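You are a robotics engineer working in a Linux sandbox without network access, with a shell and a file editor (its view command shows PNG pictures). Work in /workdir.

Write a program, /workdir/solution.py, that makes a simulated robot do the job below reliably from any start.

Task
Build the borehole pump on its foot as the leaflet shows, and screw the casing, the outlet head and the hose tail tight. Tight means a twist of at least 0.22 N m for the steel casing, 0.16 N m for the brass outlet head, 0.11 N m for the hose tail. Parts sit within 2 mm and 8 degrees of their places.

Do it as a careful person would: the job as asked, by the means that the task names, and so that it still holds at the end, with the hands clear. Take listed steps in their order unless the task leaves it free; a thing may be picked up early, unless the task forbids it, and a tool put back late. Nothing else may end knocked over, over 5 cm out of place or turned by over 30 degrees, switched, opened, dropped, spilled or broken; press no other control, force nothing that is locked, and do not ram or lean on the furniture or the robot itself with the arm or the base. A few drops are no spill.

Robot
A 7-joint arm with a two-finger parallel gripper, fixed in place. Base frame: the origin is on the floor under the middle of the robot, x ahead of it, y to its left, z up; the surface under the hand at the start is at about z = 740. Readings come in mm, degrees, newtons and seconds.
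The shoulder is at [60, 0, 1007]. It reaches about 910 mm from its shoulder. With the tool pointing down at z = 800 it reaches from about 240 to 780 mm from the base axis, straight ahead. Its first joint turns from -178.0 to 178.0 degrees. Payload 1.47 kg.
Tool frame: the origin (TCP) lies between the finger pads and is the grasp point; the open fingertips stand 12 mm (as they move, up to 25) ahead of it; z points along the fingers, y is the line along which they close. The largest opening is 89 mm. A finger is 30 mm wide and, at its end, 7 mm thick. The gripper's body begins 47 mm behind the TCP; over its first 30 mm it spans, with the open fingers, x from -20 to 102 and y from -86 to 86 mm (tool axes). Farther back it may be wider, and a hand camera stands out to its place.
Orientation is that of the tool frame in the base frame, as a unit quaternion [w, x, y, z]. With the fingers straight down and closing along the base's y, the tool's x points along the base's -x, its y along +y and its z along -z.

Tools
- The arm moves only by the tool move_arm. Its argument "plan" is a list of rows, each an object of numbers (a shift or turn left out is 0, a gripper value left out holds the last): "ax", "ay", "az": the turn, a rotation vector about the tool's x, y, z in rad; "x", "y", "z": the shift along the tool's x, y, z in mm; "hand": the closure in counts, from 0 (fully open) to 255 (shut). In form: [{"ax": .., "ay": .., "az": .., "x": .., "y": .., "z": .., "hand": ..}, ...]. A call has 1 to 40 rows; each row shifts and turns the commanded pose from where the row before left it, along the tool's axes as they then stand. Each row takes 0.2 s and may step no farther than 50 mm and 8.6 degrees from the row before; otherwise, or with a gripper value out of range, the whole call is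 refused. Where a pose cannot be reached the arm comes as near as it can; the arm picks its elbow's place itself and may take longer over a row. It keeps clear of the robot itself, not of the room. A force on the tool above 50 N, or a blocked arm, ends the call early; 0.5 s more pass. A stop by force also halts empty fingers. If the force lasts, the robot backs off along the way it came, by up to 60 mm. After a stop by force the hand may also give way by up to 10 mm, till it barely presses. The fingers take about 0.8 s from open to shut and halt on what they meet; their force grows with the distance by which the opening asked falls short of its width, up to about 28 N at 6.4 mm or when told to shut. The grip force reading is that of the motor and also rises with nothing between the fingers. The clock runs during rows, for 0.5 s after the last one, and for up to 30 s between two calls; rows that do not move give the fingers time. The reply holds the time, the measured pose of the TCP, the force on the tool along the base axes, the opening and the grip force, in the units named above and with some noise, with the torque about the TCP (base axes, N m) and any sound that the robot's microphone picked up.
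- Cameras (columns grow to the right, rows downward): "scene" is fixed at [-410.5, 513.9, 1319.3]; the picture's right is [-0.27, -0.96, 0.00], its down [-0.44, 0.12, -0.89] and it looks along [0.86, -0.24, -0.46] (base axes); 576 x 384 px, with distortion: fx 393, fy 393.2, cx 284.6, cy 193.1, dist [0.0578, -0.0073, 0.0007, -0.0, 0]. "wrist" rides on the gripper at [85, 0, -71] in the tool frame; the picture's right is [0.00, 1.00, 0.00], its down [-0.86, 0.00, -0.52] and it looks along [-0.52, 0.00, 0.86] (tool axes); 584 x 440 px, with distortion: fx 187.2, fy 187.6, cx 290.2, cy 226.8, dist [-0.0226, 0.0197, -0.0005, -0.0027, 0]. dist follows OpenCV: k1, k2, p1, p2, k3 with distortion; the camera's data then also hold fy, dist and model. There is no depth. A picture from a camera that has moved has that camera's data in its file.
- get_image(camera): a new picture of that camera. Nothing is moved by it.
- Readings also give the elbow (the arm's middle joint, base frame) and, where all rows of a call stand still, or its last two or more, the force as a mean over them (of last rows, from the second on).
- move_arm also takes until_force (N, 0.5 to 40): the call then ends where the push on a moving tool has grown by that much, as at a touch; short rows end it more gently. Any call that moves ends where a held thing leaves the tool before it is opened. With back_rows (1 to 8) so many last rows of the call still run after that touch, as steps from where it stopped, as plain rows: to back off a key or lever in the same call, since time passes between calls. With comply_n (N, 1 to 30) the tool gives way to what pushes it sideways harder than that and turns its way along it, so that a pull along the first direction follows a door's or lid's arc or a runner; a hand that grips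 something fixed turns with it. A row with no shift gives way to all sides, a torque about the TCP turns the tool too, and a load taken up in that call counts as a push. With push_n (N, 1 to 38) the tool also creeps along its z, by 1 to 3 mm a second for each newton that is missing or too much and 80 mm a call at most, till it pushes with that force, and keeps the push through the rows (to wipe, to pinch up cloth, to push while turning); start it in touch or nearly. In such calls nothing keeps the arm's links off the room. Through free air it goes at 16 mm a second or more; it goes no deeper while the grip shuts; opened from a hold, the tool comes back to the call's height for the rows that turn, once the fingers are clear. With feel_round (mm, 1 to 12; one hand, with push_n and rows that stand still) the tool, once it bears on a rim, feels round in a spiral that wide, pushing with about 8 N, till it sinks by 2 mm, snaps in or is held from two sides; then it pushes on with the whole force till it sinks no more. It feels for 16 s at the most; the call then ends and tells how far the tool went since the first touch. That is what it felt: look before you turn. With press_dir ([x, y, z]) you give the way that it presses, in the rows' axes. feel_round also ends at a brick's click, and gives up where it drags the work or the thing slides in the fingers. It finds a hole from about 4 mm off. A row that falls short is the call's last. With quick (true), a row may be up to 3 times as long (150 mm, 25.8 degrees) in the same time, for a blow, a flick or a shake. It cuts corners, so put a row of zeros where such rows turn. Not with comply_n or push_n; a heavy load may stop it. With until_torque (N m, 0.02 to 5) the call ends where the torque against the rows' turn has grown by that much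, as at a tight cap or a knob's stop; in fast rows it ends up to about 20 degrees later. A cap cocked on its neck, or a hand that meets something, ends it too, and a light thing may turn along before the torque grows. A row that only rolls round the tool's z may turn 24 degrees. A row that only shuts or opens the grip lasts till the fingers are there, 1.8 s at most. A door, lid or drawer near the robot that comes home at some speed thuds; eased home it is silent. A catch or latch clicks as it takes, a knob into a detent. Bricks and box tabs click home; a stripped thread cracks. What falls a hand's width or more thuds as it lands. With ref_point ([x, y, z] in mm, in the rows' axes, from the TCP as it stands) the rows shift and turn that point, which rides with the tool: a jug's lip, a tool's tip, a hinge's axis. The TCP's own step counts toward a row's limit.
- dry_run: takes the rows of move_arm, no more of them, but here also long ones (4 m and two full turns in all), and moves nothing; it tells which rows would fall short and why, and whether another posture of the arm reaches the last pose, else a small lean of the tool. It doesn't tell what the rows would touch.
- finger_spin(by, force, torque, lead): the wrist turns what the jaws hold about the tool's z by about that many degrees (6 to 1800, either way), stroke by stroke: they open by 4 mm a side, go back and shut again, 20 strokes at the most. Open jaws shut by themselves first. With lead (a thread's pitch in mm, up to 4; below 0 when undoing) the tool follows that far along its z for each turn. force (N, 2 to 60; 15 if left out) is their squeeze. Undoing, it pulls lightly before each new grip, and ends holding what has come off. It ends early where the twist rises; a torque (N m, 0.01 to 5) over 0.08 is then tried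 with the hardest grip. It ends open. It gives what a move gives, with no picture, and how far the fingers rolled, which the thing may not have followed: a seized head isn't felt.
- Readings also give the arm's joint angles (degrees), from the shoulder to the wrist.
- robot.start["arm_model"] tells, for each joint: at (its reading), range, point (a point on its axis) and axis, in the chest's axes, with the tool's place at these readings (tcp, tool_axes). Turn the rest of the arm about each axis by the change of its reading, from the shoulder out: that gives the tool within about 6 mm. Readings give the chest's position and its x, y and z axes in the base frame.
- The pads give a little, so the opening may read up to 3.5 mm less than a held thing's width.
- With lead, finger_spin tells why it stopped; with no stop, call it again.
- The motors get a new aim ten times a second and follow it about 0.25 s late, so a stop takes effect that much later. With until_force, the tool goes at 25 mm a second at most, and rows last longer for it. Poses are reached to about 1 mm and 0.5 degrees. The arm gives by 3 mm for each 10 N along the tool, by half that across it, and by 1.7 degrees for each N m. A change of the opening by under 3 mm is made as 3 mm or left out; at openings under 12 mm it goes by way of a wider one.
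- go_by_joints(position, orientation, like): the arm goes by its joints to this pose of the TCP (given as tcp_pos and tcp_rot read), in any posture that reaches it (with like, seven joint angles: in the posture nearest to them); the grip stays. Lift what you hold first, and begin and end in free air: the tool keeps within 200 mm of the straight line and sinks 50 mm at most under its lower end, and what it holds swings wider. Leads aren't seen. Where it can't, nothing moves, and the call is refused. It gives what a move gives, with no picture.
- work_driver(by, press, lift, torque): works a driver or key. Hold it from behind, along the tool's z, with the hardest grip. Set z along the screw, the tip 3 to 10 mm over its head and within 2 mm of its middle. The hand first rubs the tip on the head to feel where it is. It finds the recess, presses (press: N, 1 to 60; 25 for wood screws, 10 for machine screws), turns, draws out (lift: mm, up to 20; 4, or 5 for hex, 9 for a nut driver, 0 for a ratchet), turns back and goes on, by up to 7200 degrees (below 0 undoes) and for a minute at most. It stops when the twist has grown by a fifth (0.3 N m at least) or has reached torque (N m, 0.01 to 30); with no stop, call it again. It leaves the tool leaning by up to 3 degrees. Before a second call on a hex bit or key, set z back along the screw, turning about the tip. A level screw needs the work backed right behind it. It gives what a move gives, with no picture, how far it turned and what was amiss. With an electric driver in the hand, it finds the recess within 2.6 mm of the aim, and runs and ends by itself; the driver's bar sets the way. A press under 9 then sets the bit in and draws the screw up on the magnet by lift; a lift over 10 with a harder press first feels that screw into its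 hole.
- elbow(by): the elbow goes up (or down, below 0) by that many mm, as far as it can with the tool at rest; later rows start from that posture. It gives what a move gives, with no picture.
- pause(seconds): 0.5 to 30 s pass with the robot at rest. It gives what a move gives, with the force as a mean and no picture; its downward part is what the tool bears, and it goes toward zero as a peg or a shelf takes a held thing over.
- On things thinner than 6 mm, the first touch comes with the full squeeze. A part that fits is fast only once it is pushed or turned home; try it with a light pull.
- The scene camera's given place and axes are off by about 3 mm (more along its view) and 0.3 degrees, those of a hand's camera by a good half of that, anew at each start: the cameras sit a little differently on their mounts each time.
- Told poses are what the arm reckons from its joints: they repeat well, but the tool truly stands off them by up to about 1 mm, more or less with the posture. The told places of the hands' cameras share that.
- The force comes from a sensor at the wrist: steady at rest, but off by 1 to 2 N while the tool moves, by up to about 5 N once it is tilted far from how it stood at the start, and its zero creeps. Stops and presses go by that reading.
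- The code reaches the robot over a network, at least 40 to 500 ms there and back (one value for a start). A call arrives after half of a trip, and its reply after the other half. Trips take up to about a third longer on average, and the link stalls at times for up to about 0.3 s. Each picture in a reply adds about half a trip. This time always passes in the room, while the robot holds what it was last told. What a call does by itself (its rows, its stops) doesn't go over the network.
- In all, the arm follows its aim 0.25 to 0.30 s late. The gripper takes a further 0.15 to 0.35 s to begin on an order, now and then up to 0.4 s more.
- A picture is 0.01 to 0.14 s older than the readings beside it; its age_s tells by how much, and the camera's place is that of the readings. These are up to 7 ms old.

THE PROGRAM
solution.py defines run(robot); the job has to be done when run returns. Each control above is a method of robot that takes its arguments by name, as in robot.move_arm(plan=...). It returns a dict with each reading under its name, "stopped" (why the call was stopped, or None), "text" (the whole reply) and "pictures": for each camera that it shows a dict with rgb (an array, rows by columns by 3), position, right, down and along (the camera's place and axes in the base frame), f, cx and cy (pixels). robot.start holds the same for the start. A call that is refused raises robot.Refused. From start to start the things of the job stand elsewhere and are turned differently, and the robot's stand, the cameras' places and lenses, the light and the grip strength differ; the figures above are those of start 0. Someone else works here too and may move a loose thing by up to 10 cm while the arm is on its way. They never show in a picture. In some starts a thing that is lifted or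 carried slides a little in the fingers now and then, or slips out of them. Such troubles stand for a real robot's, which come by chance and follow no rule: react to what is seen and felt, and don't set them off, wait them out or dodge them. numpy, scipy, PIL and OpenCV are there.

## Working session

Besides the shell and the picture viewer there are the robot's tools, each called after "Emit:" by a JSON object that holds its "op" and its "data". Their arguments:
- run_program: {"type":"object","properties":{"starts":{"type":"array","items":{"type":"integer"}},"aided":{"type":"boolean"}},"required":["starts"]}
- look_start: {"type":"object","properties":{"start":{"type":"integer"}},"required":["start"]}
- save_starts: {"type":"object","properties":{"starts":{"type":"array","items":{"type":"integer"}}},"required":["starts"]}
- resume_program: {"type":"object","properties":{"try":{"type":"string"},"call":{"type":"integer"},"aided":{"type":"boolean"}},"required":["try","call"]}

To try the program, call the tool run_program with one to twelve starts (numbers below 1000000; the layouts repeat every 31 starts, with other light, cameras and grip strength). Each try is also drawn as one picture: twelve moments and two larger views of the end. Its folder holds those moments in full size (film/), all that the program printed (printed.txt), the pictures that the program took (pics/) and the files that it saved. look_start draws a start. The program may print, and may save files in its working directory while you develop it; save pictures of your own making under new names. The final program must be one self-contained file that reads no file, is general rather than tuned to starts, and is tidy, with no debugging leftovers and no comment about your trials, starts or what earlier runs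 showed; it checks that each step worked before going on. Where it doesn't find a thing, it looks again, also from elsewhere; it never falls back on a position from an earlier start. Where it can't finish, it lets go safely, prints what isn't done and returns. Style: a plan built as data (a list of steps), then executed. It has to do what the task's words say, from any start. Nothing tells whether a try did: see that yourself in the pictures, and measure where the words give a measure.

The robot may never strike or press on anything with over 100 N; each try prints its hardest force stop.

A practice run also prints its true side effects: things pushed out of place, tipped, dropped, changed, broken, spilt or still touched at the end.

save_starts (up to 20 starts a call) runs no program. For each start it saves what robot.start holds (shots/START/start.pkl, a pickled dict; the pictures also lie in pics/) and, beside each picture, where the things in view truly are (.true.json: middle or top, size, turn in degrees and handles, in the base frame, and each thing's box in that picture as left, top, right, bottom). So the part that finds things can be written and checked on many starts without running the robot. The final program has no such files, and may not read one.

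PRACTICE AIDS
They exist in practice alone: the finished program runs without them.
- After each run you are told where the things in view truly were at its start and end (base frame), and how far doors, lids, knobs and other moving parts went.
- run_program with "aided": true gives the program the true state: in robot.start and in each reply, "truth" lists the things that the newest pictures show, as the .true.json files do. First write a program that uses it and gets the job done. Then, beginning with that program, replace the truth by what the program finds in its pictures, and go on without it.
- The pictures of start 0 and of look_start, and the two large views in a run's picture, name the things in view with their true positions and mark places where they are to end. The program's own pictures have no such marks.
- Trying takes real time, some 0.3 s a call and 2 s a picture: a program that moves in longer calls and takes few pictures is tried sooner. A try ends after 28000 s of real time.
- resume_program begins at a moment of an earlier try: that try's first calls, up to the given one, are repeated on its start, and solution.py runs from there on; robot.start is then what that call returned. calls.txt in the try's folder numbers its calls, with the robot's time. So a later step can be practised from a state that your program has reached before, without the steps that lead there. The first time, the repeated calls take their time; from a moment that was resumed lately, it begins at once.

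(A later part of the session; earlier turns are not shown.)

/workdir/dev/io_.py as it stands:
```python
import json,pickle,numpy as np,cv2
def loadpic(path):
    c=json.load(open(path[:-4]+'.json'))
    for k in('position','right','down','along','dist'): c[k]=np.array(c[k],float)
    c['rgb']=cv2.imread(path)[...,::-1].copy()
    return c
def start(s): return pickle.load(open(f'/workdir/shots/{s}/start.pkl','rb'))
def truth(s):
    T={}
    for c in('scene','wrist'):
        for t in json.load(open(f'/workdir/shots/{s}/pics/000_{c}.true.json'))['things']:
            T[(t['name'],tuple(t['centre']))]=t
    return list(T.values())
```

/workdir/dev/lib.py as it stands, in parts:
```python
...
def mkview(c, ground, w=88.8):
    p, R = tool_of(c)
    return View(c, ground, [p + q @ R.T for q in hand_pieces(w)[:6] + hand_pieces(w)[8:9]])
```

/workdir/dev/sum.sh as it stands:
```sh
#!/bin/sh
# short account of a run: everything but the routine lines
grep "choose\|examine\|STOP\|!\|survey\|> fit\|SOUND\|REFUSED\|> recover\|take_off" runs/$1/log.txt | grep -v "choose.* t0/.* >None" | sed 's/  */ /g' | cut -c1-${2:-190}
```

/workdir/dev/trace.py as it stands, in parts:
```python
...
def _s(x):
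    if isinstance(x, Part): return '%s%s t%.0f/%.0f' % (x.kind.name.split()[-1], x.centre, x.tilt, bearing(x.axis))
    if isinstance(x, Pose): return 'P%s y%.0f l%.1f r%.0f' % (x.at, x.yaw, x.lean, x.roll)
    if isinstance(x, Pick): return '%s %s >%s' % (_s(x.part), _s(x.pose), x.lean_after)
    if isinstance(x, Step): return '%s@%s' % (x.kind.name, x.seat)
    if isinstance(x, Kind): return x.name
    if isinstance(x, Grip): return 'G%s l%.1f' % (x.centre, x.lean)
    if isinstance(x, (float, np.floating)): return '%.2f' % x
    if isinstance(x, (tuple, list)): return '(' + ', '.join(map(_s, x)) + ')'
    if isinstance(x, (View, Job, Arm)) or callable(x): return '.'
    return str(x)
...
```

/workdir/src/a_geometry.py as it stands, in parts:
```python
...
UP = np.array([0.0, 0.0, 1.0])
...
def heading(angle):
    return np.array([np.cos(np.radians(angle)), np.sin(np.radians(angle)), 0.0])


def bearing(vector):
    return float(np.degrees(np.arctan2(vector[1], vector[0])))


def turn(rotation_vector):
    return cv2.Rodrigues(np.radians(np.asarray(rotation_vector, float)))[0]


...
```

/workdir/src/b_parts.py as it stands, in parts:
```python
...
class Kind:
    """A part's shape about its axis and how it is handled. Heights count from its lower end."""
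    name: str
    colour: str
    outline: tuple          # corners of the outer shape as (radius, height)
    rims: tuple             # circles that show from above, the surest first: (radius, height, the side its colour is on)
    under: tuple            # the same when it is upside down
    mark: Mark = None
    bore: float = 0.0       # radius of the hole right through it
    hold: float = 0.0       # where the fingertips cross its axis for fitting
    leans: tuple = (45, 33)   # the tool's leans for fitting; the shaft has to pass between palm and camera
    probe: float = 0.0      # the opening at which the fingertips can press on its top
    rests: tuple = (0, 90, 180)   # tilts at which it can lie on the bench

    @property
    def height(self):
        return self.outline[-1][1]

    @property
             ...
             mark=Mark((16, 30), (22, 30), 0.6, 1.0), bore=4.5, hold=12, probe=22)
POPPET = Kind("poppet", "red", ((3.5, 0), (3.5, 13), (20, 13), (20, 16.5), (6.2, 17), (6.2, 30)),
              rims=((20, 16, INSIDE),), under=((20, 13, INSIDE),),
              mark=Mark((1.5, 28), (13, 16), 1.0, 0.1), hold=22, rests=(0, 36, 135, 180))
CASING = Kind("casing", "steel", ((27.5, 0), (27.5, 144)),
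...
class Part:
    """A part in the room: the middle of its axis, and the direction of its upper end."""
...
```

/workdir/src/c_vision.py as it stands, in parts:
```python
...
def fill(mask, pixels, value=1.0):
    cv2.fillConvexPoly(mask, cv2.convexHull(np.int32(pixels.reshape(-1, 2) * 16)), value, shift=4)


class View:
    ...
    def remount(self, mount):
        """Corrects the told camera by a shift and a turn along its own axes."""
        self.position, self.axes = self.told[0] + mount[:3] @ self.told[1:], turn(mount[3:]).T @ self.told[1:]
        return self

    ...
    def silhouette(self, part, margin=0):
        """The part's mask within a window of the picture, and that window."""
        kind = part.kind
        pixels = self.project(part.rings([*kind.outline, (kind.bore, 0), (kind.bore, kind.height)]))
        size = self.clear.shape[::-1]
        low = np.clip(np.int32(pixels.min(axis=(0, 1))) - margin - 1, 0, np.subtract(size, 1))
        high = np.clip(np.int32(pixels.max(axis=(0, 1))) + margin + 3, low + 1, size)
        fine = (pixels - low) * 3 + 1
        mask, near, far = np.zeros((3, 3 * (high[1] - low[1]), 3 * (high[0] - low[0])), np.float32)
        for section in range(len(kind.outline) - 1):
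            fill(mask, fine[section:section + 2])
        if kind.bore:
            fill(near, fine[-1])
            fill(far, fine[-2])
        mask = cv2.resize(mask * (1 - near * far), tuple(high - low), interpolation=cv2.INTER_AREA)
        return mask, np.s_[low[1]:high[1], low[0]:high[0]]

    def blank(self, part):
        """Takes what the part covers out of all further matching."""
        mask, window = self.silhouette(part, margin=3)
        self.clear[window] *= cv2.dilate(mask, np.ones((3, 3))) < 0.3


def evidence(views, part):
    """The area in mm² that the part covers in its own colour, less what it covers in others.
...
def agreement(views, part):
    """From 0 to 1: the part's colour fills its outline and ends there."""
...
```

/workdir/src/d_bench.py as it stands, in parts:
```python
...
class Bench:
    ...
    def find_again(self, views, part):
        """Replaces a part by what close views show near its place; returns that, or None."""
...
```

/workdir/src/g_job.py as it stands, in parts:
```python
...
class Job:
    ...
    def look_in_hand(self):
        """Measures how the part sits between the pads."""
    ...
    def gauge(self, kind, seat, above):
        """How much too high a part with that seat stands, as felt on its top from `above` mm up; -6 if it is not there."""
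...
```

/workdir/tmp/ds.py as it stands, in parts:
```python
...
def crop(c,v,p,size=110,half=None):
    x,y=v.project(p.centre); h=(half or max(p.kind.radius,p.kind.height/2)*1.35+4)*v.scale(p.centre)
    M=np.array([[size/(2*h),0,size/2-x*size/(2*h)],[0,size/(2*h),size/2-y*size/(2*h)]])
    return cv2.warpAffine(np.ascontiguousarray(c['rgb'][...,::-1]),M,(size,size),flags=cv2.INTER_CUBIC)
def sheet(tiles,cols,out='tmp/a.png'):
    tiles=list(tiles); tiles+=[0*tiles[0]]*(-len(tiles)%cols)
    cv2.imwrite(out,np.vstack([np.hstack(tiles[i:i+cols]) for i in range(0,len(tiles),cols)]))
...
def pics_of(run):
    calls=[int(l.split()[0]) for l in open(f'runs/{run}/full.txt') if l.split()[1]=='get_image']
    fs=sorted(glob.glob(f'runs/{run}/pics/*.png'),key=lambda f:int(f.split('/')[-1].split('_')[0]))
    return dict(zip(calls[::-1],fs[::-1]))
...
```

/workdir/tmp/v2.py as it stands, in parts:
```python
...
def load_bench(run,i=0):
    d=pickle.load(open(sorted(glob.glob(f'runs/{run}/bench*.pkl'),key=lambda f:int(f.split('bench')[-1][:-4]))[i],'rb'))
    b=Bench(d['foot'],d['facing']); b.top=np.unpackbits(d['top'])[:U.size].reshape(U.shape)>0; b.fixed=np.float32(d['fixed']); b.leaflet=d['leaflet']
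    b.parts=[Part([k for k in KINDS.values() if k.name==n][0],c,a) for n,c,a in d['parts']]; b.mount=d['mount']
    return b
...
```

```bash
cd /workdir; ls runs | tail -12; dev/sum.sh 036_start82 220 | tail -70
```

```text
030_start5
031_start5
032_start5
033_start5
034_start5
035_start5
036_start77
036_start79
036_start80
036_start82
036_start86
036_start90
56 examine(poppet[406.1 -28.9 758.4] t117/98) -> poppet[405.7 -28.5 757.4] t124/107 [('impeller', [397.0, 2.0, 746.0], -94.0, 0), ('d poppet', [405.0, -29.0, 758.0], 30.0, 57)]
74 examine(tail[489.2 60.6 751.7] t95/-82) -> tail[486.8 65.2 763. ] t0/0 [('ose tail', [487.0, 65.0, 763.0], -62.0, 0)]
74 survey() -> None 16 parts (poppet[405.7 -28.5 757.4] t124/107)
80 > fit (intake screen@28)
99 > fit (impeller@67)
121 > fit (diffuser@64)
138 > fit (impeller@86)
155 > fit (diffuser@83)
165 ! close_on: Trouble('the fingers did not close on the diffuser')
165 > recover (diffuser@83)
215 examine(poppet[406.2 -28.4 758.6] t115/98) -> poppet[405.7 -28.3 757.2] t125/105 [('impeller', [397.0, 2.0, 746.0], -94.0, 0), ('d poppet', [405.0, -29.0, 758.0], 30.0, 57)]
233 examine(tail[488.9 62. 751.7] t95/-86) -> tail[486.9 65.1 763. ] t0/0 [('ose tail', [487.0, 65.0, 763.0], -62.0, 0)]
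233 survey() -> None 12 parts (poppet[405.7 -28.3 757.2] t125/105)
250 > fit (impeller@105)
268 > fit (diffuser@102)
286 > fit (impeller@124)
309 > fit (diffuser@121)
318 STOP move_arm stopped in row 8: the held thing left the tool; the commanded pose is now the measured one
318 ! carry: Trouble('stopped in row 8: the held thing left the tool; the commanded pose is now the measured one')
318 > recover (diffuser@121)
366 examine(poppet[406.5 -29.7 758.8] t114/100) -> poppet[405.7 -28.3 757.3] t125/104 [('d poppet', [405.0, -29.0, 758.0], 30.0, 57)]
384 examine(tail[489.3 62.7 751.7] t95/-83) -> tail[486.7 65.2 763. ] t0/0 [('ose tail', [487.0, 65.0, 763.0], -62.0, 0)]
384 survey() -> None 8 parts (poppet[405.7 -28.3 757.3] t125/104)
401 > fit (impeller@143)
401 choose(impeller) -> poppet[405.7 -28.3 757.3] t125/104 P[402.4 -15.3 771.1] y104 l-33.0 r83 >55.90074802206891 
438 examine(poppet[ 502.7 -355.7 755.6] t36/11) -> poppet[ 505.5 -359.6 755.2] t45/-3 [('d poppet', [505.0, -360.0, 755.0], -102.0, 134)]
457 > fit (diffuser@140)
475 > fit (shaft guide@159)
493 > fit (poppet@176)
493 choose(poppet) -> poppet[ 505.5 -359.6 755.2] t45/-3 P[ 521.4 -360.3 785.1] y-3 l0.0 r35 >None 
519 > recover (poppet@176)
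522 ! carry: Trouble('the arm fell short')
522 ! set_aside: Trouble('the arm fell short')
522 ! recover: Trouble('the arm fell short')
522 > recover (poppet@176)
546 examine(poppet[ 444.7 -343.8 752. ] t0/26) -> poppet[ 446.2 -341.1 755.2] t45/-180 [('d poppet', [446.0, -341.0, 755.0], -71.0, 133)]
546 choose(poppet) -> poppet[ 446.2 -341.1 755.2] t45/-180 P[ 430.3 -341.1 785.1] y-180 l-0.0 r-137 >None 
576 > recover (poppet@176)
582 > take_off (poppet@176, 179.40)
588 ! close_on: Trouble('the fingers met something on their way down to the poppet')
588 ! take_off: Trouble('the fingers met something on their way down to the poppet')
588 ! recover: Trouble('the fingers met something on their way down to the poppet')
588 > recover (poppet@176)
594 > take_off (poppet@176, 178.90)
600 ! close_on: Trouble('the fingers met something on their way down to the poppet')
600 ! take_off: Trouble('the fingers met something on their way down to the poppet')
600 ! recover: Trouble('the fingers met something on their way down to the poppet')
600 > recover (poppet@176)
606 > take_off (poppet@176, 178.60)
612 ! close_on: Trouble('the fingers met something on their way down to the poppet')
612 ! take_off: Trouble('the fingers met something on their way down to the poppet')
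612 ! recover: Trouble('the fingers met something on their way down to the poppet')
612 ! fit: Trouble('the poppet could not be fitted')
```

```bash
cd /workdir; dev/sum.sh 036_start80 220 | tail -40; cat runs/036_start80/printed.txt | tail -20; cat runs/036_start82/printed.txt | tail -20
```

```text
394 > fit (casing@52)
418 STOP finger_spin the twist at the wrist rose to the torque asked for
420 STOP move_arm stopped in row 3: the torque grew by the amount asked; the commanded pose is now the measured one
427 > fit (outlet head@190.5)
451 STOP finger_spin the twist at the wrist rose to the torque asked for
453 STOP move_arm stopped in row 3: the torque grew by the amount asked; the commanded pose is now the measured one
460 > fit (hose tail@217)
460 choose(hose tail) -> tail[332.7 351.8 751.7] t95/136 P[328.8 355.6 771.9] y136 l-33.0 r67 >57.0 
471 STOP move_arm stopped in row 2: the held thing left the tool; the commanded pose is now the measured one
471 SOUND thud
471 ! carry: Trouble('stopped in row 2: the held thing left the tool; the commanded pose is now the measured one')
471 ! set_aside: Trouble('stopped in row 2: the held thing left the tool; the commanded pose is now the measured one')
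471 > recover (hose tail@217)
484 STOP finger_spin the jaws are shut, and hold nothing
497 STOP finger_spin the twist at the wrist rose to the torque asked for
499 STOP move_arm stopped in row 4: the torque grew by the amount asked; the commanded pose is now the measured one
520 > take_off (hose tail@217, 216.70)
528 ! close_on: Trouble('the fingers did not close on the hose tail')
528 ! take_off: Trouble('the fingers did not close on the hose tail')
528 ! screw: Trouble('the fingers did not close on the hose tail')
528 > recover (hose tail@217)
576 examine(tail[429.7 504.6 751.7] t95/25) -> tail[429.3 510.5 751.7] t95/40 [('ose tail', [428.0, 513.0, 751.0], 56.0, 90)]
576 survey() -> None 1 parts (tail[429.3 510.5 751.7] t95/40)
576 choose(hose tail) -> tail[429.3 510.5 751.7] t95/40 P[420.7 503.3 770.3] y40 l15.0 r-17 >15.0 
606 examine(tail[514.5 149.5 753.4] t95/-32) -> tail[516.4 150.4 751.7] t95/-28 [('ose tail', [515.0, 150.0, 751.0], -24.0, 90)]
606 choose(hose tail) -> tail[516.4 150.4 751.7] t95/-28 P[521.1 147.9 771.9] y-28 l-33.0 r-36 >57.0 
639 examine(tail[551.5 183.2 764.5] t5/20) -> tail[551.7 184.6 763. ] t0/0 [('ose tail', [551.0, 185.0, 763.0], -160.0, 0)]
659 > recover (hose tail@217)
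665 > take_off (hose tail@217, 225.90)
674 ! carry: Trouble('the arm fell short')
674 ! set_aside: Trouble('the arm fell short')
674 ! take_off: Trouble('the arm fell short')
674 ! recover: Trouble('the arm fell short')
674 > recover (hose tail@217)
675 ! recover: Trouble('the arm fell short')
675 > recover (hose tail@217)
677 ! carry: Trouble('the arm fell short')
677 ! set_aside: Trouble('the arm fell short')
677 ! recover: Trouble('the arm fell short')
677 ! fit: Trouble('the hose tail could not be fitted')
Trouble with the hose tail: stopped in row 2: the held thing left the tool; the commanded pose is now the measured one
Trouble with the hose tail: the fingers did not close on the hose tail
Trouble with the hose tail: the top of the hose tail is felt +4.4 mm from its place
Trouble with the hose tail: the arm fell short
Trouble with the hose tail: the arm fell short
Trouble with the hose tail: the arm fell short
Stopped: the hose tail could not be fitted. Not fitted: hose tail.
calls 682 real 1194 s
Trouble with the diffuser: the fingers did not close on the diffuser
Trouble with the diffuser: stopped in row 8: the held thing left the tool; the commanded pose is now the measured one
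Trouble with the poppet: the poppet stops 6 mm over its place
Trouble with the poppet: the arm fell short
Trouble with the poppet: the top of the poppet is felt +2.8 mm from its place
Trouble with the poppet: the fingers met something on their way down to the poppet
Trouble with the poppet: the fingers met something on their way down to the poppet
Trouble with the poppet: the fingers met something on their way down to the poppet
Stopped: the poppet could not be fitted. Not fitted: poppet, casing, outlet head, hose tail.
calls 614 real 1572 s
```

```bash
cd /workdir; awk '$1>=655' runs/036_start80/log.txt | cut -c1-230 | head -50; echo; awk '$1>=672 && $1<=677' runs/036_start80/full.txt | cut -c1-560
```

```text
658   lower(P[ 445.5  282.6 1029.4] y86 l45.0 r70) -> 10.40 d[-0.8  0.6  0. ] F[-0.4, -0.6, 1.7]
659   gauge(hose tail, 221.50) -> 4.40 
659 > recover (hose tail@217)
664   lower(P[ 445.5  282.6 1029.4] y86 l45.0 r70) -> 10.40 d[-1.2  0.7  0. ] F[-0.2, -0.7, 1.6]
665   gauge(hose tail, 221.50) -> 4.40 
665 > take_off (hose tail@217, 225.90)
671   lower(P[ 445.5  280.  1018.3] y87 l45.0 r72) -> -0.52 d[ 0.3  0.3 -0.5] F[0.0, -0.8, 1.3]
672   close_on(tail[446.1 289.9 988.9] t0/0, P[ 445.5  280.  1018.3] y87 l45.0 r72, 13.40) -> None o13.3 G[-13.8   0.   27.8] l45.0 j[ 20 -12   0 132  53  52 -97]
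673 > set_aside (45)
673 > carry (P[561.2 126.1 812.4] y65 l45.0 r70)
674   ! carry: Trouble('the arm fell short')
674   ! set_aside: Trouble('the arm fell short')
674   ! take_off: Trouble('the arm fell short')
674   ! recover: Trouble('the arm fell short')
674 > recover (hose tail@217)
675   ! recover: Trouble('the arm fell short')
675 > recover (hose tail@217)
676 > set_aside (45.00)
676 > carry (P[561.2 126.1 812.4] y65 l45.0 r70)
677   ! carry: Trouble('the arm fell short')
677   ! set_aside: Trouble('the arm fell short')
677   ! recover: Trouble('the arm fell short')
677   ! fit: Trouble('the hose tail could not be fitted')
679   lower(P[561.1 126.6 792.4] y65 l44.9 r69) -> 28.16 d[0.3 0.  0. ] F[0.4, -1.1, -0.9]

672 move_arm t: 1622.3 | tcp_pos: [445.7, 280.3, 1017.8] | force: [-0.4, -1.0, 1.2] | mean force: [-0.24, -1.05, 1.14] | wrist_torque: [0.01, 0.02, 0.02] | opening: 13.3 | finger_force: 28.1 | joint angles: [20.7, -12.3, 0.5, 132.4, 53.9, 52.8, -97.2]
673 move_arm t: 1623.7 | tcp_pos: [445.4, 280.5, 1028.8] | force: [0.1, -1.1, -2.0] | wrist_torque: [0.03, 0.05, 0.04] | opening: 13.3 | finger_force: 28.0 | joint angles: [20.5, -13.0, 0.5, 131.5, 52.9, 53.9, -95.7]
674 move_arm t: 1627.8 | tcp_pos: [563.3, 127.3, 822.3] | force: [-6.5, -0.2, 18.1] | wrist_torque: [0.1, 0.2, 0.08] | opening: 13.3 | finger_force: 27.9 | joint angles: [10.1, 17.3, -7.1, 129.0, 81.9, 41.5, -130.5]
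675 move_arm t: 1628.8 | tcp_pos: [561.5, 126.2, 831.8] | force: [0.3, -0.7, -1.7] | wrist_torque: [-0.02, 0.11, 0.07] | opening: 13.3 | finger_force: 28.2 | joint angles: [10.4, 15.5, -7.4, 129.7, 79.7, 41.0, -127.7]
676 move_arm t: 1629.8 | tcp_pos: [560.8, 126.8, 851.9] | force: [-0.1, -0.8, -1.8] | wrist_torque: [-0.01, 0.06, 0.03] | opening: 13.3 | finger_force: 28.2 | joint angles: [10.7, 12.5, -7.7, 130.2, 76.6, 41.4, -124.1]
677 move_arm t: 1631.4 | tcp_pos: [562.9, 126.9, 820.3] | force: [-1.2, 0.7, 12.1] | wrist_torque: [0.03, 0.13, 0.08] | opening: 13.3 | finger_force: 27.8 | joint angles: [9.8, 17.5, -6.8, 129.1, 82.2, 41.1, -130.9]
```

```bash
cd /workdir; awk '$1>=493 && $1<=523' runs/036_start82/log.txt | cut -c1-230 | head -50; echo; awk '$1>=520 && $1<=522' runs/036_start82/full.txt | cut -c1-560
```

```text
493   gauge(shaft guide, 159) -> -0.40 
493 > fit (poppet@176)
493   choose(poppet) -> poppet[ 505.5 -359.6  755.2] t45/-3 P[ 521.4 -360.3  785.1] y-3 l0.0 r35 >None 
500   lower(P[ 521.4 -360.3  785.1] y-3 l0.0 r35) -> 0.02 d[-0.   0.1  0. ] F[-0.3, -0.3, -0.4]
501   close_on(poppet[ 505.5 -359.6  755.2] t45/-3, P[ 521.4 -360.3  785.1] y-3 l0.0 r35, 12.40) -> None o8.1 G[-15.9  -0.   29.9] l45.0 j[-38  34   0  99   0  45 -34]
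501 > carry (P[ 451.9 -200.6  984.4] y31 l45.0 r81)
506   rims poppet[ 460.5 -195.7  952.3] t0/31 moved [ 2.1 -0.7 -0. ] share 0.47 tilt 0.1
506   look_in_hand() -> None G[-15.    1.7  30.9] l45.0 j[ -81  -16   33  136   61   64 -111] [('d poppet', [461.0, -196.0, 951.0], -73.0, 178)]
509   lower(P[ 509.9 -164.   960.4] y31 l45.0 r71) -> 16.27 d[-0.4 -0.   0. ] F[-0.7, -0.3, 0.4]
510   feel_down() -> None d[0. 0. 0.] F[-4.9, -4.0, 7.9]
511   lower(P[ 509.5 -163.7  960.4] y31 l44.8 r71) -> 15.07 d[ 0.4 -0.4  0. ] F[-0.8, 0.0, -0.2]
512   feel_down() -> None d[0. 0. 0.] F[0.7, -4.9, 6.6]
513   lower(P[ 509.7 -164.2  960.4] y31 l45.3 r71) -> 14.27 d[ 0.3 -0.4  0. ] F[-0.2, -0.6, -0.2]
514   feel_down() -> None d[0. 0. 0.] F[-2.6, 6.4, 9.3]
515   lower(P[ 513.7 -163.2  960.4] y32 l46.2 r72) -> 13.57 d[-0.6 -2.5  0. ] F[-1.3, 0.1, 0.7]
516   feel_down() -> None d[0. 0. 0.] F[1.7, -1.3, 6.2]
517   lower(P[ 503.6 -167.5  960.4] y30 l46.2 r72) -> 8.87 d[-1.5 -1.5  0. ] F[-0.9, -0.6, 0.8]
519 > recover (poppet@176)
521 > set_aside (44.99)
521 > carry (P[ 433.3 -343.7  807.4] y8 l45.0 r70)
522   ! carry: Trouble('the arm fell short')
522   ! set_aside: Trouble('the arm fell short')
522   ! recover: Trouble('the arm fell short')
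522 > recover (poppet@176)

520 move_arm t: 1064.8 | tcp_pos: [501.8, -168.5, 1004.0] | force: [-0.1, -0.4, -0.7] | wrist_torque: [0.04, -0.04, 0.07] | opening: 7.8 | finger_force: 27.7 | joint angles: [-62.9, -14.2, 25.1, 135.0, 63.1, 55.2, -105.5]
521 elbow t: 1065.9 | tcp_pos: [501.9, -168.5, 1003.9] | force: [-0.1, -0.5, -0.9] | wrist_torque: [0.06, -0.06, 0.08] | opening: 7.8 | finger_force: 27.1 | joint angles: [-62.9, -14.2, 25.1, 135.0, 63.2, 55.2, -105.6] | out of reach, approached as far as the arm can: row 1
522 move_arm t: 1069.9 | tcp_pos: [435.2, -350.0, 810.7] | force: [0.0, 0.1, -0.7] | wrist_torque: [-0.02, -0.04, 0.04] | opening: 7.8 | finger_force: 28.0 | joint angles: [-70.5, 18.6, 17.8, 130.6, 80.5, 34.1, -134.6]
```

```bash
cd /workdir; awk '$1>=523 && $1<=527' runs/036_start82/full.txt | cut -c1-400; awk '$1>=522 && $1<=528' runs/036_start82/log.txt | cut -c1-200; echo; awk '$1>=502 && $1<=508' runs/036_start82/full.txt | cut -c1-400; grep -h "^52[0-3] " runs/036_start82/calls.txt | cut -c1-300
```

```text
523 move_arm t: 1070.8 | tcp_pos: [434.8, -348.4, 830.0] | force: [-0.2, -0.4, -0.5] | wrist_torque: [0.03, -0.04, 0.07] | opening: 7.8 | finger_force: 27.7 | joint angles: [-70.2, 15.3, 17.4, 131.4, 77.8, 35.3, -130.5]
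524 elbow t: 1071.9 | tcp_pos: [434.9, -348.8, 830.0] | force: [-0.2, -0.7, -0.6] | wrist_torque: [0.07, -0.04, 0.11] | opening: 7.8 | finger_force: 27.6 | joint angles: [-70.2, 15.4, 17.4, 131.3, 77.8, 35.3, -130.4] | out of reach, approached as far as the arm can: row 1
525 move_arm t: 1073.6 | tcp_pos: [432.8, -344.2, 806.8] | force: [0.0, -0.3, -1.0] | wrist_torque: [0.04, -0.06, 0.07] | opening: 7.8 | finger_force: 28.0 | joint angles: [-69.4, 18.1, 17.7, 131.6, 81.0, 32.6, -134.2]
526 elbow t: 1074.7 | tcp_pos: [433.0, -342.9, 806.7] | force: [0.3, -0.3, -0.7] | wrist_torque: [0.03, -0.01, 0.08] | opening: 7.8 | finger_force: 28.0 | joint angles: [-69.4, 17.9, 17.7, 131.8, 81.2, 32.5, -134.3] | out of reach, approached as far as the arm can: row 1
527 move_arm t: 1077.1 | tcp_pos: [433.1, -343.7, 783.6] | force: [-0.2, -0.2, -0.6] | wrist_torque: [0.02, -0.05, 0.06] | opening: 7.8 | finger_force: 28.3 | joint angles: [-69.2, 21.9, 17.6, 130.5, 84.2, 31.4, -138.8]
522   ! carry: Trouble('the arm fell short')
522   ! set_aside: Trouble('the arm fell short')
522   ! recover: Trouble('the arm fell short')
522 > recover (poppet@176)
524 > set_aside (44.99)
524 > carry (P[ 433.3 -343.7  807.4] y8 l45.0 r70)
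527   lower(P[ 433.3 -343.7  784.4] y8 l45.0 r70) -> -0.83 d[-0.2  0.  -0.8] F[-0.2, -0.2, -0.6]

502 move_arm t: 978.7 | tcp_pos: [485.5, -281.0, 805.9] | force: [-0.4, -0.3, -1.0] | wrist_torque: [0.05, -0.08, 0.04] | opening: 8.1 | finger_force: 27.8 | joint angles: [-72.6, 20.0, 34.6, 130.9, 42.4, 22.2, -99.0]
503 elbow t: 979.8 | tcp_pos: [485.9, -281.2, 805.9] | force: [-0.2, -0.3, -0.8] | wrist_torque: [0.05, -0.05, 0.04] | opening: 8.1 | finger_force: 27.9 | joint angles: [-72.5, 20.0, 34.4, 130.8, 42.3, 22.3, -98.8] | out of reach, approached as far as the arm can: row 1
504 move_arm t: 982.4 | tcp_pos: [452.0, -200.6, 984.7] | force: [0.1, -0.3, -0.7] | wrist_torque: [0.04, -0.02, 0.07] | opening: 8.1 | finger_force: 27.8 | joint angles: [-81.2, -16.1, 33.0, 136.8, 61.4, 64.5, -111.9]
505 elbow t: 983.4 | tcp_pos: [452.1, -200.7, 984.7] | force: [0.0, -0.3, -0.8] | wrist_torque: [0.03, -0.04, 0.05] | opening: 8.1 | finger_force: 28.1 | joint angles: [-81.2, -16.1, 33.0, 136.7, 61.4, 64.5, -111.8] | out of reach, approached as far as the arm can: row 1
506 get_image taken
507 move_arm t: 985.0 | tcp_pos: [510.1, -163.4, 984.5] | force: [-0.3, -0.5, -0.9] | wrist_torque: [0.07, -0.08, 0.07] | opening: 8.1 | finger_force: 27.9 | joint angles: [-76.0, -12.3, 39.3, 133.9, 64.2, 55.6, -105.8]
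508 elbow t: 986.0 | tcp_pos: [509.7, -163.6, 984.6] | force: [-0.4, -0.6, -0.8] | wrist_torque: [0.07, -0.07, 0.07] | opening: 8.1 | finger_force: 27.6 | joint angles: [-76.0, -12.4, 39.3, 133.9, 64.2, 55.7, -105.9] | out of reach, approached as far as the arm can: row 1
520 1064.8 s move_arm
521 1065.9 s elbow
522 1069.9 s move_arm
523 1070.8 s move_arm
```

```bash
cd /workdir; awk '$1>=155 && $1<=172' runs/036_start82/log.txt | cut -c1-230; grep -n "did not close" -B8 runs/036_start86/log.txt | cut -c1-230
```

```text
155   gauge(impeller, 86) -> -0.02 
155 > fit (diffuser@83)
155   choose(diffuser) -> diffuser[ 339.8 -192.2  751. ] t0/0 P[ 337.6 -184.1  770.9] y-74 l45.0 r-71 >None 
161   rims diffuser[ 339.8 -192.2  751. ] t0/0 moved [-0.9  0.6 -0.1] share 0.94 tilt 0.0
161   rims diffuser[ 339.8 -192.2  751. ] t180/-180 moved [-1.3  0.7  0.2] share 0.22 tilt 180.0
163   lower(P[ 336.7 -183.5  770.8] y-74 l45.0 r-71) -> -0.78 d[ 0.2 -0.2 -0.8] F[-0.3, -0.2, -0.3]
165   ! close_on: Trouble('the fingers did not close on the diffuser')
165 > recover (diffuser@83)
172   lower(P[ 517.7 -152.4  867.3] y-69 l45.0 r-71) -> -0.60 d[ 0.3 -0.1 -0.6] F[-0.6, 0.1, -0.2]
46-96   lower(P[549.6 248.6 811.3] y77 l45.0 r68) -> 7.58 d[-0.   0.2  0. ] F[-0.5, -0.7, -0.7]
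47-99   gauge(intake screen, 28) -> 1.58 
48-99 > fit (impeller@67)
49-99   choose(impeller) -> impeller[511.5 157.6 745.5] t0/0 P[508.2 149.  769.6] y69 l45.0 r72 >None 
50-104   rims impeller[511.5 157.6 745.5] t0/0 moved [ 0.8  0.2 -0.1] share 0.94 tilt 0.0
51-104   rims impeller[511.5 157.6 745.5] t180/-180 moved [ 0.8  0.2 -0. ] share 0.94 tilt 180.0
52-104   hex_corner(impeller[512.3 157.8 745.4] t0/0) -> 17.52 
53-106   lower(P[509.  149.2 769.5] y69 l45.0 r72) -> 0.42 d[0.3 0.4 0.4] F[-0.5, -0.6, -1.1]
54:108   ! close_on: Trouble('the fingers did not close on the impeller')
```

```bash
cd /workdir; awk '$1>=162 && $1<=166' runs/036_start82/full.txt | cut -c1-400; echo; awk '$1>=105 && $1<=109' runs/036_start86/full.txt | cut -c1-400; python - <<'E'
import json
for run,cs in (('036_start82',(161,176,180,185)),('036_start86',(104,120,125))):
    rows=[json.loads(l) for l in open(f'runs/{run}/truth.jsonl')]
    c0=cs[0]
    a=[r for r in rows if r[0]==c0][0]
    tgt=(339,-192) if '82' in run else (512,158)
    print(run,[t for t in a[2] if abs(t[1][0]-tgt[0])<120 and abs(t[1][1]-tgt[1])<120])
    n=0
    for r in rows:
        if r[0]>c0+6 and n<4:
            print(r[0],[t for t in r[2] if abs(t[1][0]-tgt[0])<110 and abs(t[1][1]-tgt[1])<110 and ('diffuser' in t[0] if '82' in run else 'impeller' in t[0])]); n+=1
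E
```

```text
162 move_arm t: 312.6 | tcp_pos: [337.3, -183.1, 830.8] | force: [-0.1, 0.2, 0.1] | wrist_torque: [0.03, -0.02, 0.02] | opening: 60.5 | finger_force: 0.1 | joint angles: [-25.8, -17.3, 6.6, 167.4, -89.0, 33.8, 135.4]
163 move_arm t: 316.5 | tcp_pos: [336.9, -183.7, 770.0] | force: [-0.3, -0.2, -0.3] | wrist_torque: [0.02, -0.06, 0.06] | opening: 60.5 | finger_force: 0.1 | joint angles: [-25.5, 0.3, 7.4, 163.0, -106.1, 37.9, 156.9]
164 move_arm t: 318.3 | tcp_pos: [337.0, -183.7, 770.0] | force: [-0.5, 0.0, -0.3] | mean force: [-0.64, 0.04, -0.27] | wrist_torque: [0.01, -0.07, 0.07] | opening: 0.0 | finger_force: 22.7 | joint angles: [-25.5, 0.3, 7.4, 163.0, -106.1, 37.9, 156.9]
165 move_arm t: 320.0 | tcp_pos: [337.0, -183.7, 770.0] | force: [-0.7, 0.1, -0.2] | mean force: [-0.65, 0.05, -0.25] | wrist_torque: [0.0, -0.08, 0.08] | opening: 60.5 | finger_force: 0.0 | joint angles: [-25.5, 0.3, 7.4, 163.0, -106.1, 37.9, 156.9]
166 move_arm t: 322.6 | tcp_pos: [337.1, -183.2, 1094.5] | force: [-0.3, 0.4, 0.0] | wrist_torque: [-0.01, -0.04, 0.02] | opening: 60.5 | finger_force: 0.0 | joint angles: [-12.5, -50.5, 2.2, 149.4, -42.4, 64.9, 76.8]

105 move_arm t: 192.3 | tcp_pos: [509.2, 149.8, 829.6] | force: [-0.5, -0.4, -1.1] | wrist_torque: [0.19, -0.11, -0.04] | opening: 50.8 | finger_force: 0.0 | joint angles: [6.9, 9.5, -0.3, 138.1, 80.7, 39.6, -131.6]
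106 move_arm t: 196.2 | tcp_pos: [509.3, 149.6, 769.9] | force: [-0.5, -0.6, -1.1] | wrist_torque: [0.21, -0.11, -0.03] | opening: 50.8 | finger_force: 0.1 | joint angles: [6.2, 19.7, 0.6, 135.4, 89.8, 38.7, -143.4]
107 move_arm t: 198.1 | tcp_pos: [509.4, 149.5, 770.2] | force: [-0.4, -0.5, -1.1] | mean force: [-0.45, -0.53, -1.1] | wrist_torque: [0.2, -0.09, -0.02] | opening: 0.0 | finger_force: 16.6 | joint angles: [6.2, 19.6, 0.6, 135.4, 89.8, 38.7, -143.4]
108 move_arm t: 199.8 | tcp_pos: [509.4, 149.5, 770.2] | force: [-0.5, -0.4, -1.0] | mean force: [-0.44, -0.53, -1.11] | wrist_torque: [0.19, -0.1, -0.03] | opening: 50.8 | finger_force: 0.1 | joint angles: [6.2, 19.6, 0.6, 135.4, 89.8, 38.7, -143.4]
109 move_arm t: 202.3 | tcp_pos: [508.6, 148.9, 1095.4] | force: [-0.2, -0.6, -1.4] | wrist_torque: [0.24, -0.09, -0.01] | opening: 50.8 | finger_force: 0.1 | joint angles: [3.6, -16.9, -1.4, 125.3, 47.6, 60.7, -87.2]
036_start82 [['black diffuser', [338.0, -192.0, 751.0], -11.0, 0], ['cream impeller', [360.0, -114.0, 746.0], 165.0, 0]]
179 [['black diffuser', [374.0, -258.0, 751.0], -11.0, 0]]
182 [['black diffuser', [374.0, -258.0, 751.0], -11.0, 0]]
185 [['black diffuser', [374.0, -258.0, 751.0], -11.0, 0]]
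189 [['black diffuser', [374.0, -258.0, 751.0], -11.0, 0]]
036_start86 [['blue intake screen', [551.0, 255.0, 779.0], -12.0, 0], ['cream impeller', [513.0, 158.0, 746.0], -13.0, 0], ['black diffuser', [536.0, 68.0, 751.0], -112.0, 0], ['green shaft guide', [621.0, 102.0, 755.0], 126.0, 0], ['red poppet', [434.0, 202.0, 755.0], -161.0, 0]]
121 [['cream impeller', [445.0, 118.0, 745.0], -18.0, 0]]
124 [['cream impeller', [445.0, 118.0, 745.0], -18.0, 0]]
127 [['cream impeller', [445.0, 118.0, 745.0], -18.0, 0]]
131 [['cream impeller', [445.0, 118.0, 745.0], -18.0, 0]]
```

```bash
cd /workdir; cp -r src tmp/src_ctx5; grep -h "close_on(" runs/03*/log.txt runs/02[7-9]*/log.txt | python -c "
import sys,re,collections,numpy as np
d=collections.defaultdict(list)
for l in sys.stdin:
    m=re.search(r'close_on\((\w+)\[.*\] t(\d+)/.*, ([\d.]+)\) -> None o([\d.]+)',l)
    if m: d[m[1],m[3],'up' if int(m[2])<8 else 'odd'].append(float(m[4]))
for k,v in sorted(d.items()): print(k,len(v),min(v),np.median(v),max(v))
"; grep -h "STOP.*left the tool" -B1 runs/0[23]*/log.txt | grep -v "^--" | cut -c1-120; cat tmp/v2.py | head -40; cat dev/lib.py
```

```text
('casing', '55.00', 'odd') 4 54.4 54.4 54.4
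('casing', '55.00', 'up') 38 54.2 54.8 55.0
('diffuser', '49.00', 'odd') 9 48.2 49.0 50.8
('diffuser', '49.00', 'up') 86 47.9 48.7 49.0
('guide', '49.00', 'odd') 3 48.2 49.0 49.0
('guide', '49.00', 'up') 16 47.9 48.75 49.0
('head', '55.00', 'odd') 9 54.0 54.7 57.0
('head', '55.00', 'up') 15 54.0 54.7 55.1
('impeller', '38.80', 'odd') 3 38.5 38.9 39.2
('impeller', '38.80', 'up') 91 38.2 38.8 38.9
('poppet', '12.40', 'odd') 4 8.1 10.5 13.3
('poppet', '12.40', 'up') 11 12.7 12.8 13.3
('poppet', '40.00', 'odd') 6 39.6 39.6 40.0
('poppet', '40.00', 'up') 2 38.6 39.150000000000006 39.7
('screen', '60.00', 'odd') 2 59.8 59.8 59.8
('screen', '60.00', 'up') 29 58.7 59.2 59.7
('tail', '13.40', 'up') 13 13.2 13.3 13.7
('tail', '24.00', 'odd') 4 25.2 25.35 25.6
('tail', '24.00', 'up') 1 24.6 24.6 24.6
82   choose(impeller) -> impeller[323.4 296.6 745.5] t0/0 P[323.1 287.4 769.6] y88 l45.0 r65 >None 
86   STOP go_by_joints the held thing left the tool; the commanded pose is now the measured one
341 > carry (P[475.3 -23.  986.2] y55 l45.0 r83)
342   STOP move_arm stopped in row 7: the held thing left the tool; the commanded pose is now the measured one
125 > carry (P[472.6 393.9 949.6] y361 l45.0 r-58)
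126   STOP move_arm stopped in row 6: the held thing left the tool; the commanded pose is now the measured one
298 > carry (P[403.2 446.7 789.1] y-22 l15.0 r-81)
299   STOP move_arm stopped in row 14: the held thing left the tool; the commanded pose is now the measured one
596 > recover (outlet head@190.5)
597   STOP move_arm stopped in row 1: the held thing left the tool; the commanded pose is now the measured one
717 > recover (hose tail@217)
718   STOP move_arm stopped in row 1: the held thing left the tool; the commanded pose is now the measured one
468 > carry (P[579.6 200.4 789. ] y73 l57.0 r73)
471   STOP move_arm stopped in row 2: the held thing left the tool; the commanded pose is now the measured one
317 > carry (P[ 453.2 -199.8  950.9] y31 l45.0 r81)
318   STOP move_arm stopped in row 8: the held thing left the tool; the commanded pose is now the measured one
exec(open('dev/lib.py').read())
def load_bench(run,i=0):
    d=pickle.load(open(sorted(glob.glob(f'runs/{run}/bench*.pkl'),key=lambda f:int(f.split('bench')[-1][:-4]))[i],'rb'))
    b=Bench(d['foot'],d['facing']); b.top=np.unpackbits(d['top'])[:U.size].reshape(U.shape)>0; b.fixed=np.float32(d['fixed']); b.leaflet=d['leaflet']
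    b.parts=[Part([k for k in KINDS.values() if k.name==n][0],c,a) for n,c,a in d['parts']]; b.mount=d['mount']
    return b
if __name__=='__main__':
  for run in sys.argv[1:]:
    b=load_bench(run); fs=sorted(glob.glob(f'runs/{run}/pics/*wrist.png'))[1:]
    VV=[mkview(loadpic(f),b.ground).remount(b.mount) for f in fs[3:10]]
    b._find_leaflet(VV); print(run,((b.leaflet-b.foot)@b.ahead.T)[[0,3]].ravel(), [int(v.position[2]) for v in VV])
import glob, json, pickle, time, sys
for _f in sorted(glob.glob('/workdir/src/*.py')): exec(compile(open(_f).read(), _f, 'exec'))
exec(open('/workdir/dev/io_.py').read())
np.set_printoptions(precision=1, suppress=True, linewidth=200)
KINDS = {'screen': SCREEN, 'impeller': IMPELLER, 'diffuser': DIFFUSER, 'guide': GUIDE, 'poppet': POPPET, 'casing': CASING, 'head': HEAD, 'tail': TAIL}
def kind_of(t): return ([k for n, k in KINDS.items() if n in t['name']] + [None])[0]
def tool_of(c):
    "tool origin and axes from a wrist picture"
    y = c['right']; z = .857 * c['along'] - .515 * c['down']; z /= np.linalg.norm(z); x = np.cross(y, z); R = np.stack([x, y, z], 1)
    return c['position'] - R @ CAMERA, R
def mkview(c, ground, w=88.8):
    p, R = tool_of(c)
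    return View(c, ground, [p + q @ R.T for q in hand_pieces(w)[:6] + hand_pieces(w)[8:9]])
```

```bash
cd /workdir; cat > tmp/pp.py <<'E'
exec(open('tmp/ds.py').read())
run='036_start82'; b=load_bench(run,0); P=pics_of(run)
rows={r[0]:r for r in map(json.loads,open(f'runs/{run}/truth.jsonl'))}
tiles=[]
for end in (56,438,546):
    for c in [c for c in sorted(P) if c<=end][-4:]:
        pic=loadpic(P[c]); v=mkview(pic,b.ground).remount(b.mount)
        t=[t for t in rows[c][2] if 'poppet' in t[0]][0]
        p=Part(POPPET,np.array(t[1],float),UP)
        tiles.append(crop(pic,v,p,200))
        tiles.append(crop({'rgb':np.uint8(255*np.dstack([v.likeness['red']]*3))},v,p,200))
sheet(tiles,8)
E
python tmp/pp.py
```

```text
(no output)
```

View /workdir/tmp/a.png

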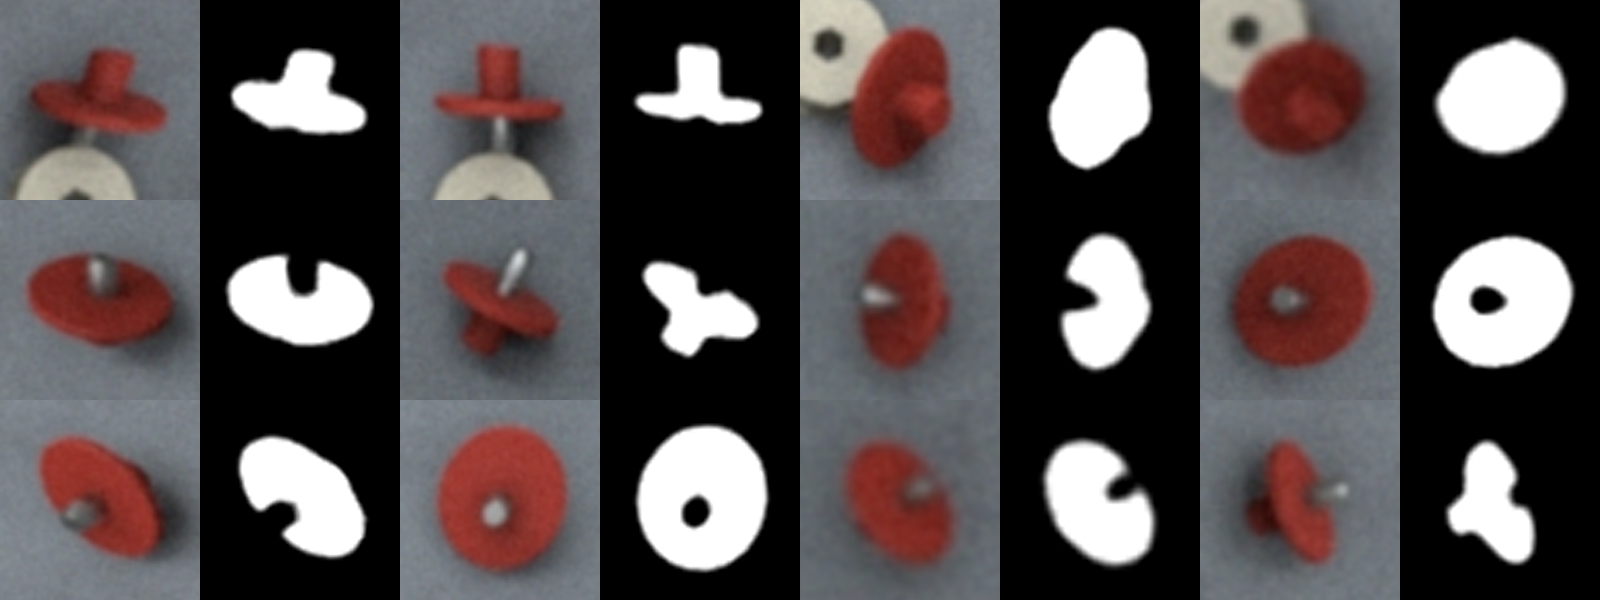

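```bash
cd /workdir; python - <<'E'
import re
def sub(f,a,b,n=1):
    s=open(f).read(); assert s.count(a)>=1,(f,a); assert n==0 or s.count(a)==n,(f,a,s.count(a)); open(f,'w').write(s.replace(a,b))
# two-colour poppet
sub('src/b_parts.py',"""    bore: float = 0.0       # radius of the hole right through it
""","""    bore: float = 0.0       # radius of the hole right through it
    stem: bool = False      # its lowest section is bare steel
""")
sub('src/b_parts.py',"""((3.5, 0), (3.5, 13), (20, 13), (20, 16.5), (6.2, 17), (6.2, 30))""","""((3.5, 0), (3.5, 13), (20, 13), (20, 16.5), (6.5, 17), (6.5, 30))""")
sub('src/b_parts.py',"""1.0, 0.1), hold=22""","""1.0, 0.1), stem=True, hold=22""")
sub('src/c_vision.py','''        """The part's mask within a window of the picture, and that window."""''','''        """Where the part shows its colour, as a mask within a window of the picture, and that window."""''')
sub('src/c_vision.py',"""        for section in range(len(kind.outline) - 1):
            fill(mask, fine[section:section + 2])
""","""        for section in range(kind.stem, len(kind.outline) - 1):
            fill(mask, fine[section:section + 2])
        if kind.stem and (self.position - part.centre) @ part.axis < 0:
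            fill(mask, fine[:2], 0.0)
""")
sub('src/c_vision.py',"""        mask, window = self.silhouette(part, margin=3)
        self.clear""","""        mask, window = self.silhouette(replace(part, kind=replace(part.kind, stem=False)), margin=3)
        self.clear""")
E
cat > tmp/pp2.py <<'E'
exec(open('tmp/ds.py').read())
def test(run,end,guess):
    b=load_bench(run,0); P=pics_of(run)
    rows={r[0]:r for r in map(json.loads,open(f'runs/{run}/truth.jsonl'))}
    cs=[c for c in sorted(P) if c<=end][-4:]
    VV=[mkview(loadpic(P[c]),b.ground).remount(b.mount) for c in cs]
    t=[t for c in cs if c in rows for t in rows[c][2] if 'poppet' in t[0]][-1]
    g=Part(POPPET,np.array(guess[:3],float),turn(guess[3]*heading(guess[4]+90))@UP); b.parts=[g]
    f=b.find_again(VV,g)
    tu=replace(f,axis=-f.axis)
    print(run,end,'true',t[1],t[3],'found',f.centre,'%.0f/%.0f'%(f.tilt,bearing(f.axis)),'ev %.0f turned %.0f'%(evidence(VV,f),evidence(VV,tu)),'agree %.2f'%agreement(VV,f))
import re
for run in sorted(glob.glob('runs/03[3-6]*')):
    for l in open(run+'/log.txt'):
        m=re.match(r'(\d+) +examine\(poppet\[(.*?)\] t(\d+)/(-?\d+)\)',l)
        if m:
            try: test(run[5:],int(m[1]),[*map(float,m[2].split()),float(m[3]),float(m[4])])
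            except Exception as e: print(run,m[1],repr(e))
E
python tmp/pp2.py
```

```text
033_start5 54 true [382.0, 375.0, 755.0] 180 found [381.2 375.3 755. ] 180/-180 ev 2180 turned 2167 agree 0.92Traceback (most recent call last):
  File "/workdir/tmp/pp2.py", line 14, in <module>
    for l in open(run+'/log.txt'):
             ~~~~^^^^^^^^^^^^^^^^
FileNotFoundError: [Errno 2] No such file or directory: 'runs/034_start5/log.txt'
```

```bash
cd /workdir; sed -i "s#glob.glob('runs/03\[3-6\]\*')#[f[:-8] for f in glob.glob('runs/03[3-6]*/log.txt')]#" tmp/pp2.py; python tmp/pp2.py
```

```text
033_start5 54 true [382.0, 375.0, 755.0] 180 found [381.2 375.3 755. ] 180/-180 ev 2180 turned 2167 agree 0.92
036_start77 54 true [499.0, 345.0, 755.0] 180 found [499.5 346.5 755. ] 180/-180 ev 1060 turned 1008 agree 0.64
036_start77 362 true [197.0, 497.0, 755.0] 133 found [197.  496.7 755.2] 135/125 ev 1594 turned 1416 agree 0.90
036_start77 395 true [611.0, 258.0, 754.0] 36 found [610.9 258.2 754.2] 36/75 ev 1907 turned 1651 agree 0.91
036_start79 54 true [334.0, 427.0, 755.0] 0 found [332.8 427.7 754.9] 0/0 ev 2219 turned 1973 agree 0.91
036_start80 55 true [224.0, 275.0, 755.0] 0 found [224.6 275.4 754.9] 0/0 ev 2214 turned 2005 agree 0.92
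036_start82 56 true [405.0, -29.0, 758.0] 57 found [405.4 -28.3 757.6] 56/-73 ev 1296 turned 885 agree 0.86
036_start82 215 true [405.0, -29.0, 758.0] 57 found [405.4 -28.2 757.7] 56/-73 ev 1301 turned 885 agree 0.86
036_start82 366 true [405.0, -29.0, 758.0] 57 found [405.1 -28.2 757.8] 57/-73 ev 1307 turned 889 agree 0.87
036_start82 438 true [505.0, -360.0, 755.0] 134 found [ 505.7 -359.8  755.2] 135/177 ev 1464 turned 1185 agree 0.89
036_start82 546 true [446.0, -341.0, 755.0] 133 found [ 445.7 -341.   755.2] 135/-0 ev 1574 turned 1402 agree 0.90
036_start86 55 true [434.0, 202.0, 755.0] 0 found [432.7 202.5 755. ] 0/0 ev 2244 turned 1991 agree 0.91
036_start86 157 true [434.0, 202.0, 755.0] 0 found [432.7 202.5 755. ] 0/0 ev 2300 turned 2049 agree 0.93
036_start90 56 true [546.0, -6.0, 766.0] 0 found [545.6  -5.4 765.5] 0/0 ev 2361 turned 2114 agree 0.95
036_start90 272 true [491.0, -432.0, 755.0] 0 found [ 490.8 -431.5  755. ] 0/0 ev 2367 turned 2116 agree 0.95
```

```bash
cd /workdir; cat > tmp/st.py <<'E'
import glob,re,collections,sys,numpy as np
S=collections.defaultdict(list);G=collections.defaultdict(list);H=collections.defaultdict(list)
for f in sorted(sum((glob.glob(f'runs/{p}*/log.txt') for p in sys.argv[1:]),[])):
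    L=open(f).read().split('\n'); kind=None
    for i,l in enumerate(L):
        m=re.match(r'\d+ > fit \((.*)@',l)
        if m: kind=m[1]
        if 'look_in_hand() ->' in l:
            sh=float(re.search(r'share ([\d.]+)',L[i-1])[1]) if 'share' in L[i-1] else -1
            H[kind].append(sh)
            j=i+1; seq=[]
            while j<len(L) and ' gauge(' not in L[j] and '> ' != L[j].split(' ',1)[-1][:2]:
                m=re.search(r'lower\(.*?\) -> (-?[\d.]+)',L[j])
                if m: seq.append(float(m[1]))
                if 'feel_down' in L[j]: seq.append('feel')
                j+=1
            if j<len(L) and ' gauge(' in L[j]:
                g=re.search(r'-> (\S+)',L[j])[1]; seq=seq[:-1]
                if g!='None': G[kind].append(float(g))
            else: g=None
            if seq: S[kind].append(seq[0]-3)
            if len(seq)>1: print(f[5:-8],L[i].split()[0],kind,[x if x=='feel' else round(x-3,1) for x in seq],g)
for k in S: print('%-14s n%3d short'%(k,len(S[k])),np.percentile(S[k],[0,10,50,90,100]).round(1),'gauge',np.percentile(G[k],[0,10,50,90,100]).round(1),'share',np.percentile(H[k],[0,10,50]).round(2))
E
python tmp/st.py 028 032 036
```

```text
028_start1 308 casing [3.3, 'feel', 1.5] 0.80
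028_start1 396 outlet head [2.0, 'feel', -0.9] -8.97
028_start8 287 intake screen [20.9, 'feel', -0.9] 2.33
032_start5 600 diffuser [2.8, 'feel', 1.1] 0.00
036_start80 650 hose tail [3.7, 'feel', 1.8] 4.40
036_start82 506 poppet [13.3, 'feel', 12.1, 'feel', 11.3, 'feel', 10.6, 'feel', 5.9] None
036_start82 558 poppet [13.3, 'feel', 11.3, 'feel', 8.8, 'feel', 4.9, 'feel', 2.9] 2.80
036_start90 90 intake screen [20.5, 'feel', -5.0] 0.88
intake screen  n 18 short [-2.  -1.8 -1.1  6.4 20.9] gauge [-0.1  0.8  1.5  2.3  2.4] share [0.75 0.86 0.9 ]
impeller       n 59 short [-2.7 -1.8 -1.1 -0.5  1. ] gauge [-0.6 -0.3 -0.1  0.9  1.1] share [0.57 0.66 0.73]
diffuser       n 58 short [-1.8 -1.4 -0.8 -0.2  2.8] gauge [-0.6 -0.5 -0.1  1.   1.2] share [0.59 0.62 0.7 ]
shaft guide    n  9 short [-2.3 -1.9 -1.3 -0.5 -0.5] gauge [-0.5 -0.5 -0.4  0.2  1. ] share [0.85 0.86 0.88]
poppet         n 10 short [-1.  -0.7  0.1 13.3 13.3] gauge [-0.2 -0.1  0.3  1.7  2.8] share [0.47 0.5  0.7 ]
casing         n  7 short [-3.1 -1.9  0.   1.6  3.3] gauge [-5.1 -2.3 -0.3  0.1  0.8] share [0.45 0.64 0.8 ]
outlet head    n  6 short [-0.6 -0.5  0.   1.3  2. ] gauge [-9.  -4.7 -0.2 -0.2 -0.1] share [0.4  0.61 0.84]
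hose tail      n  5 short [-2.9 -2.1 -0.6  2.1  3.6] gauge [-0.6 -0.5 -0.3  2.6  4.4] share [0.6  0.6  0.66]
```

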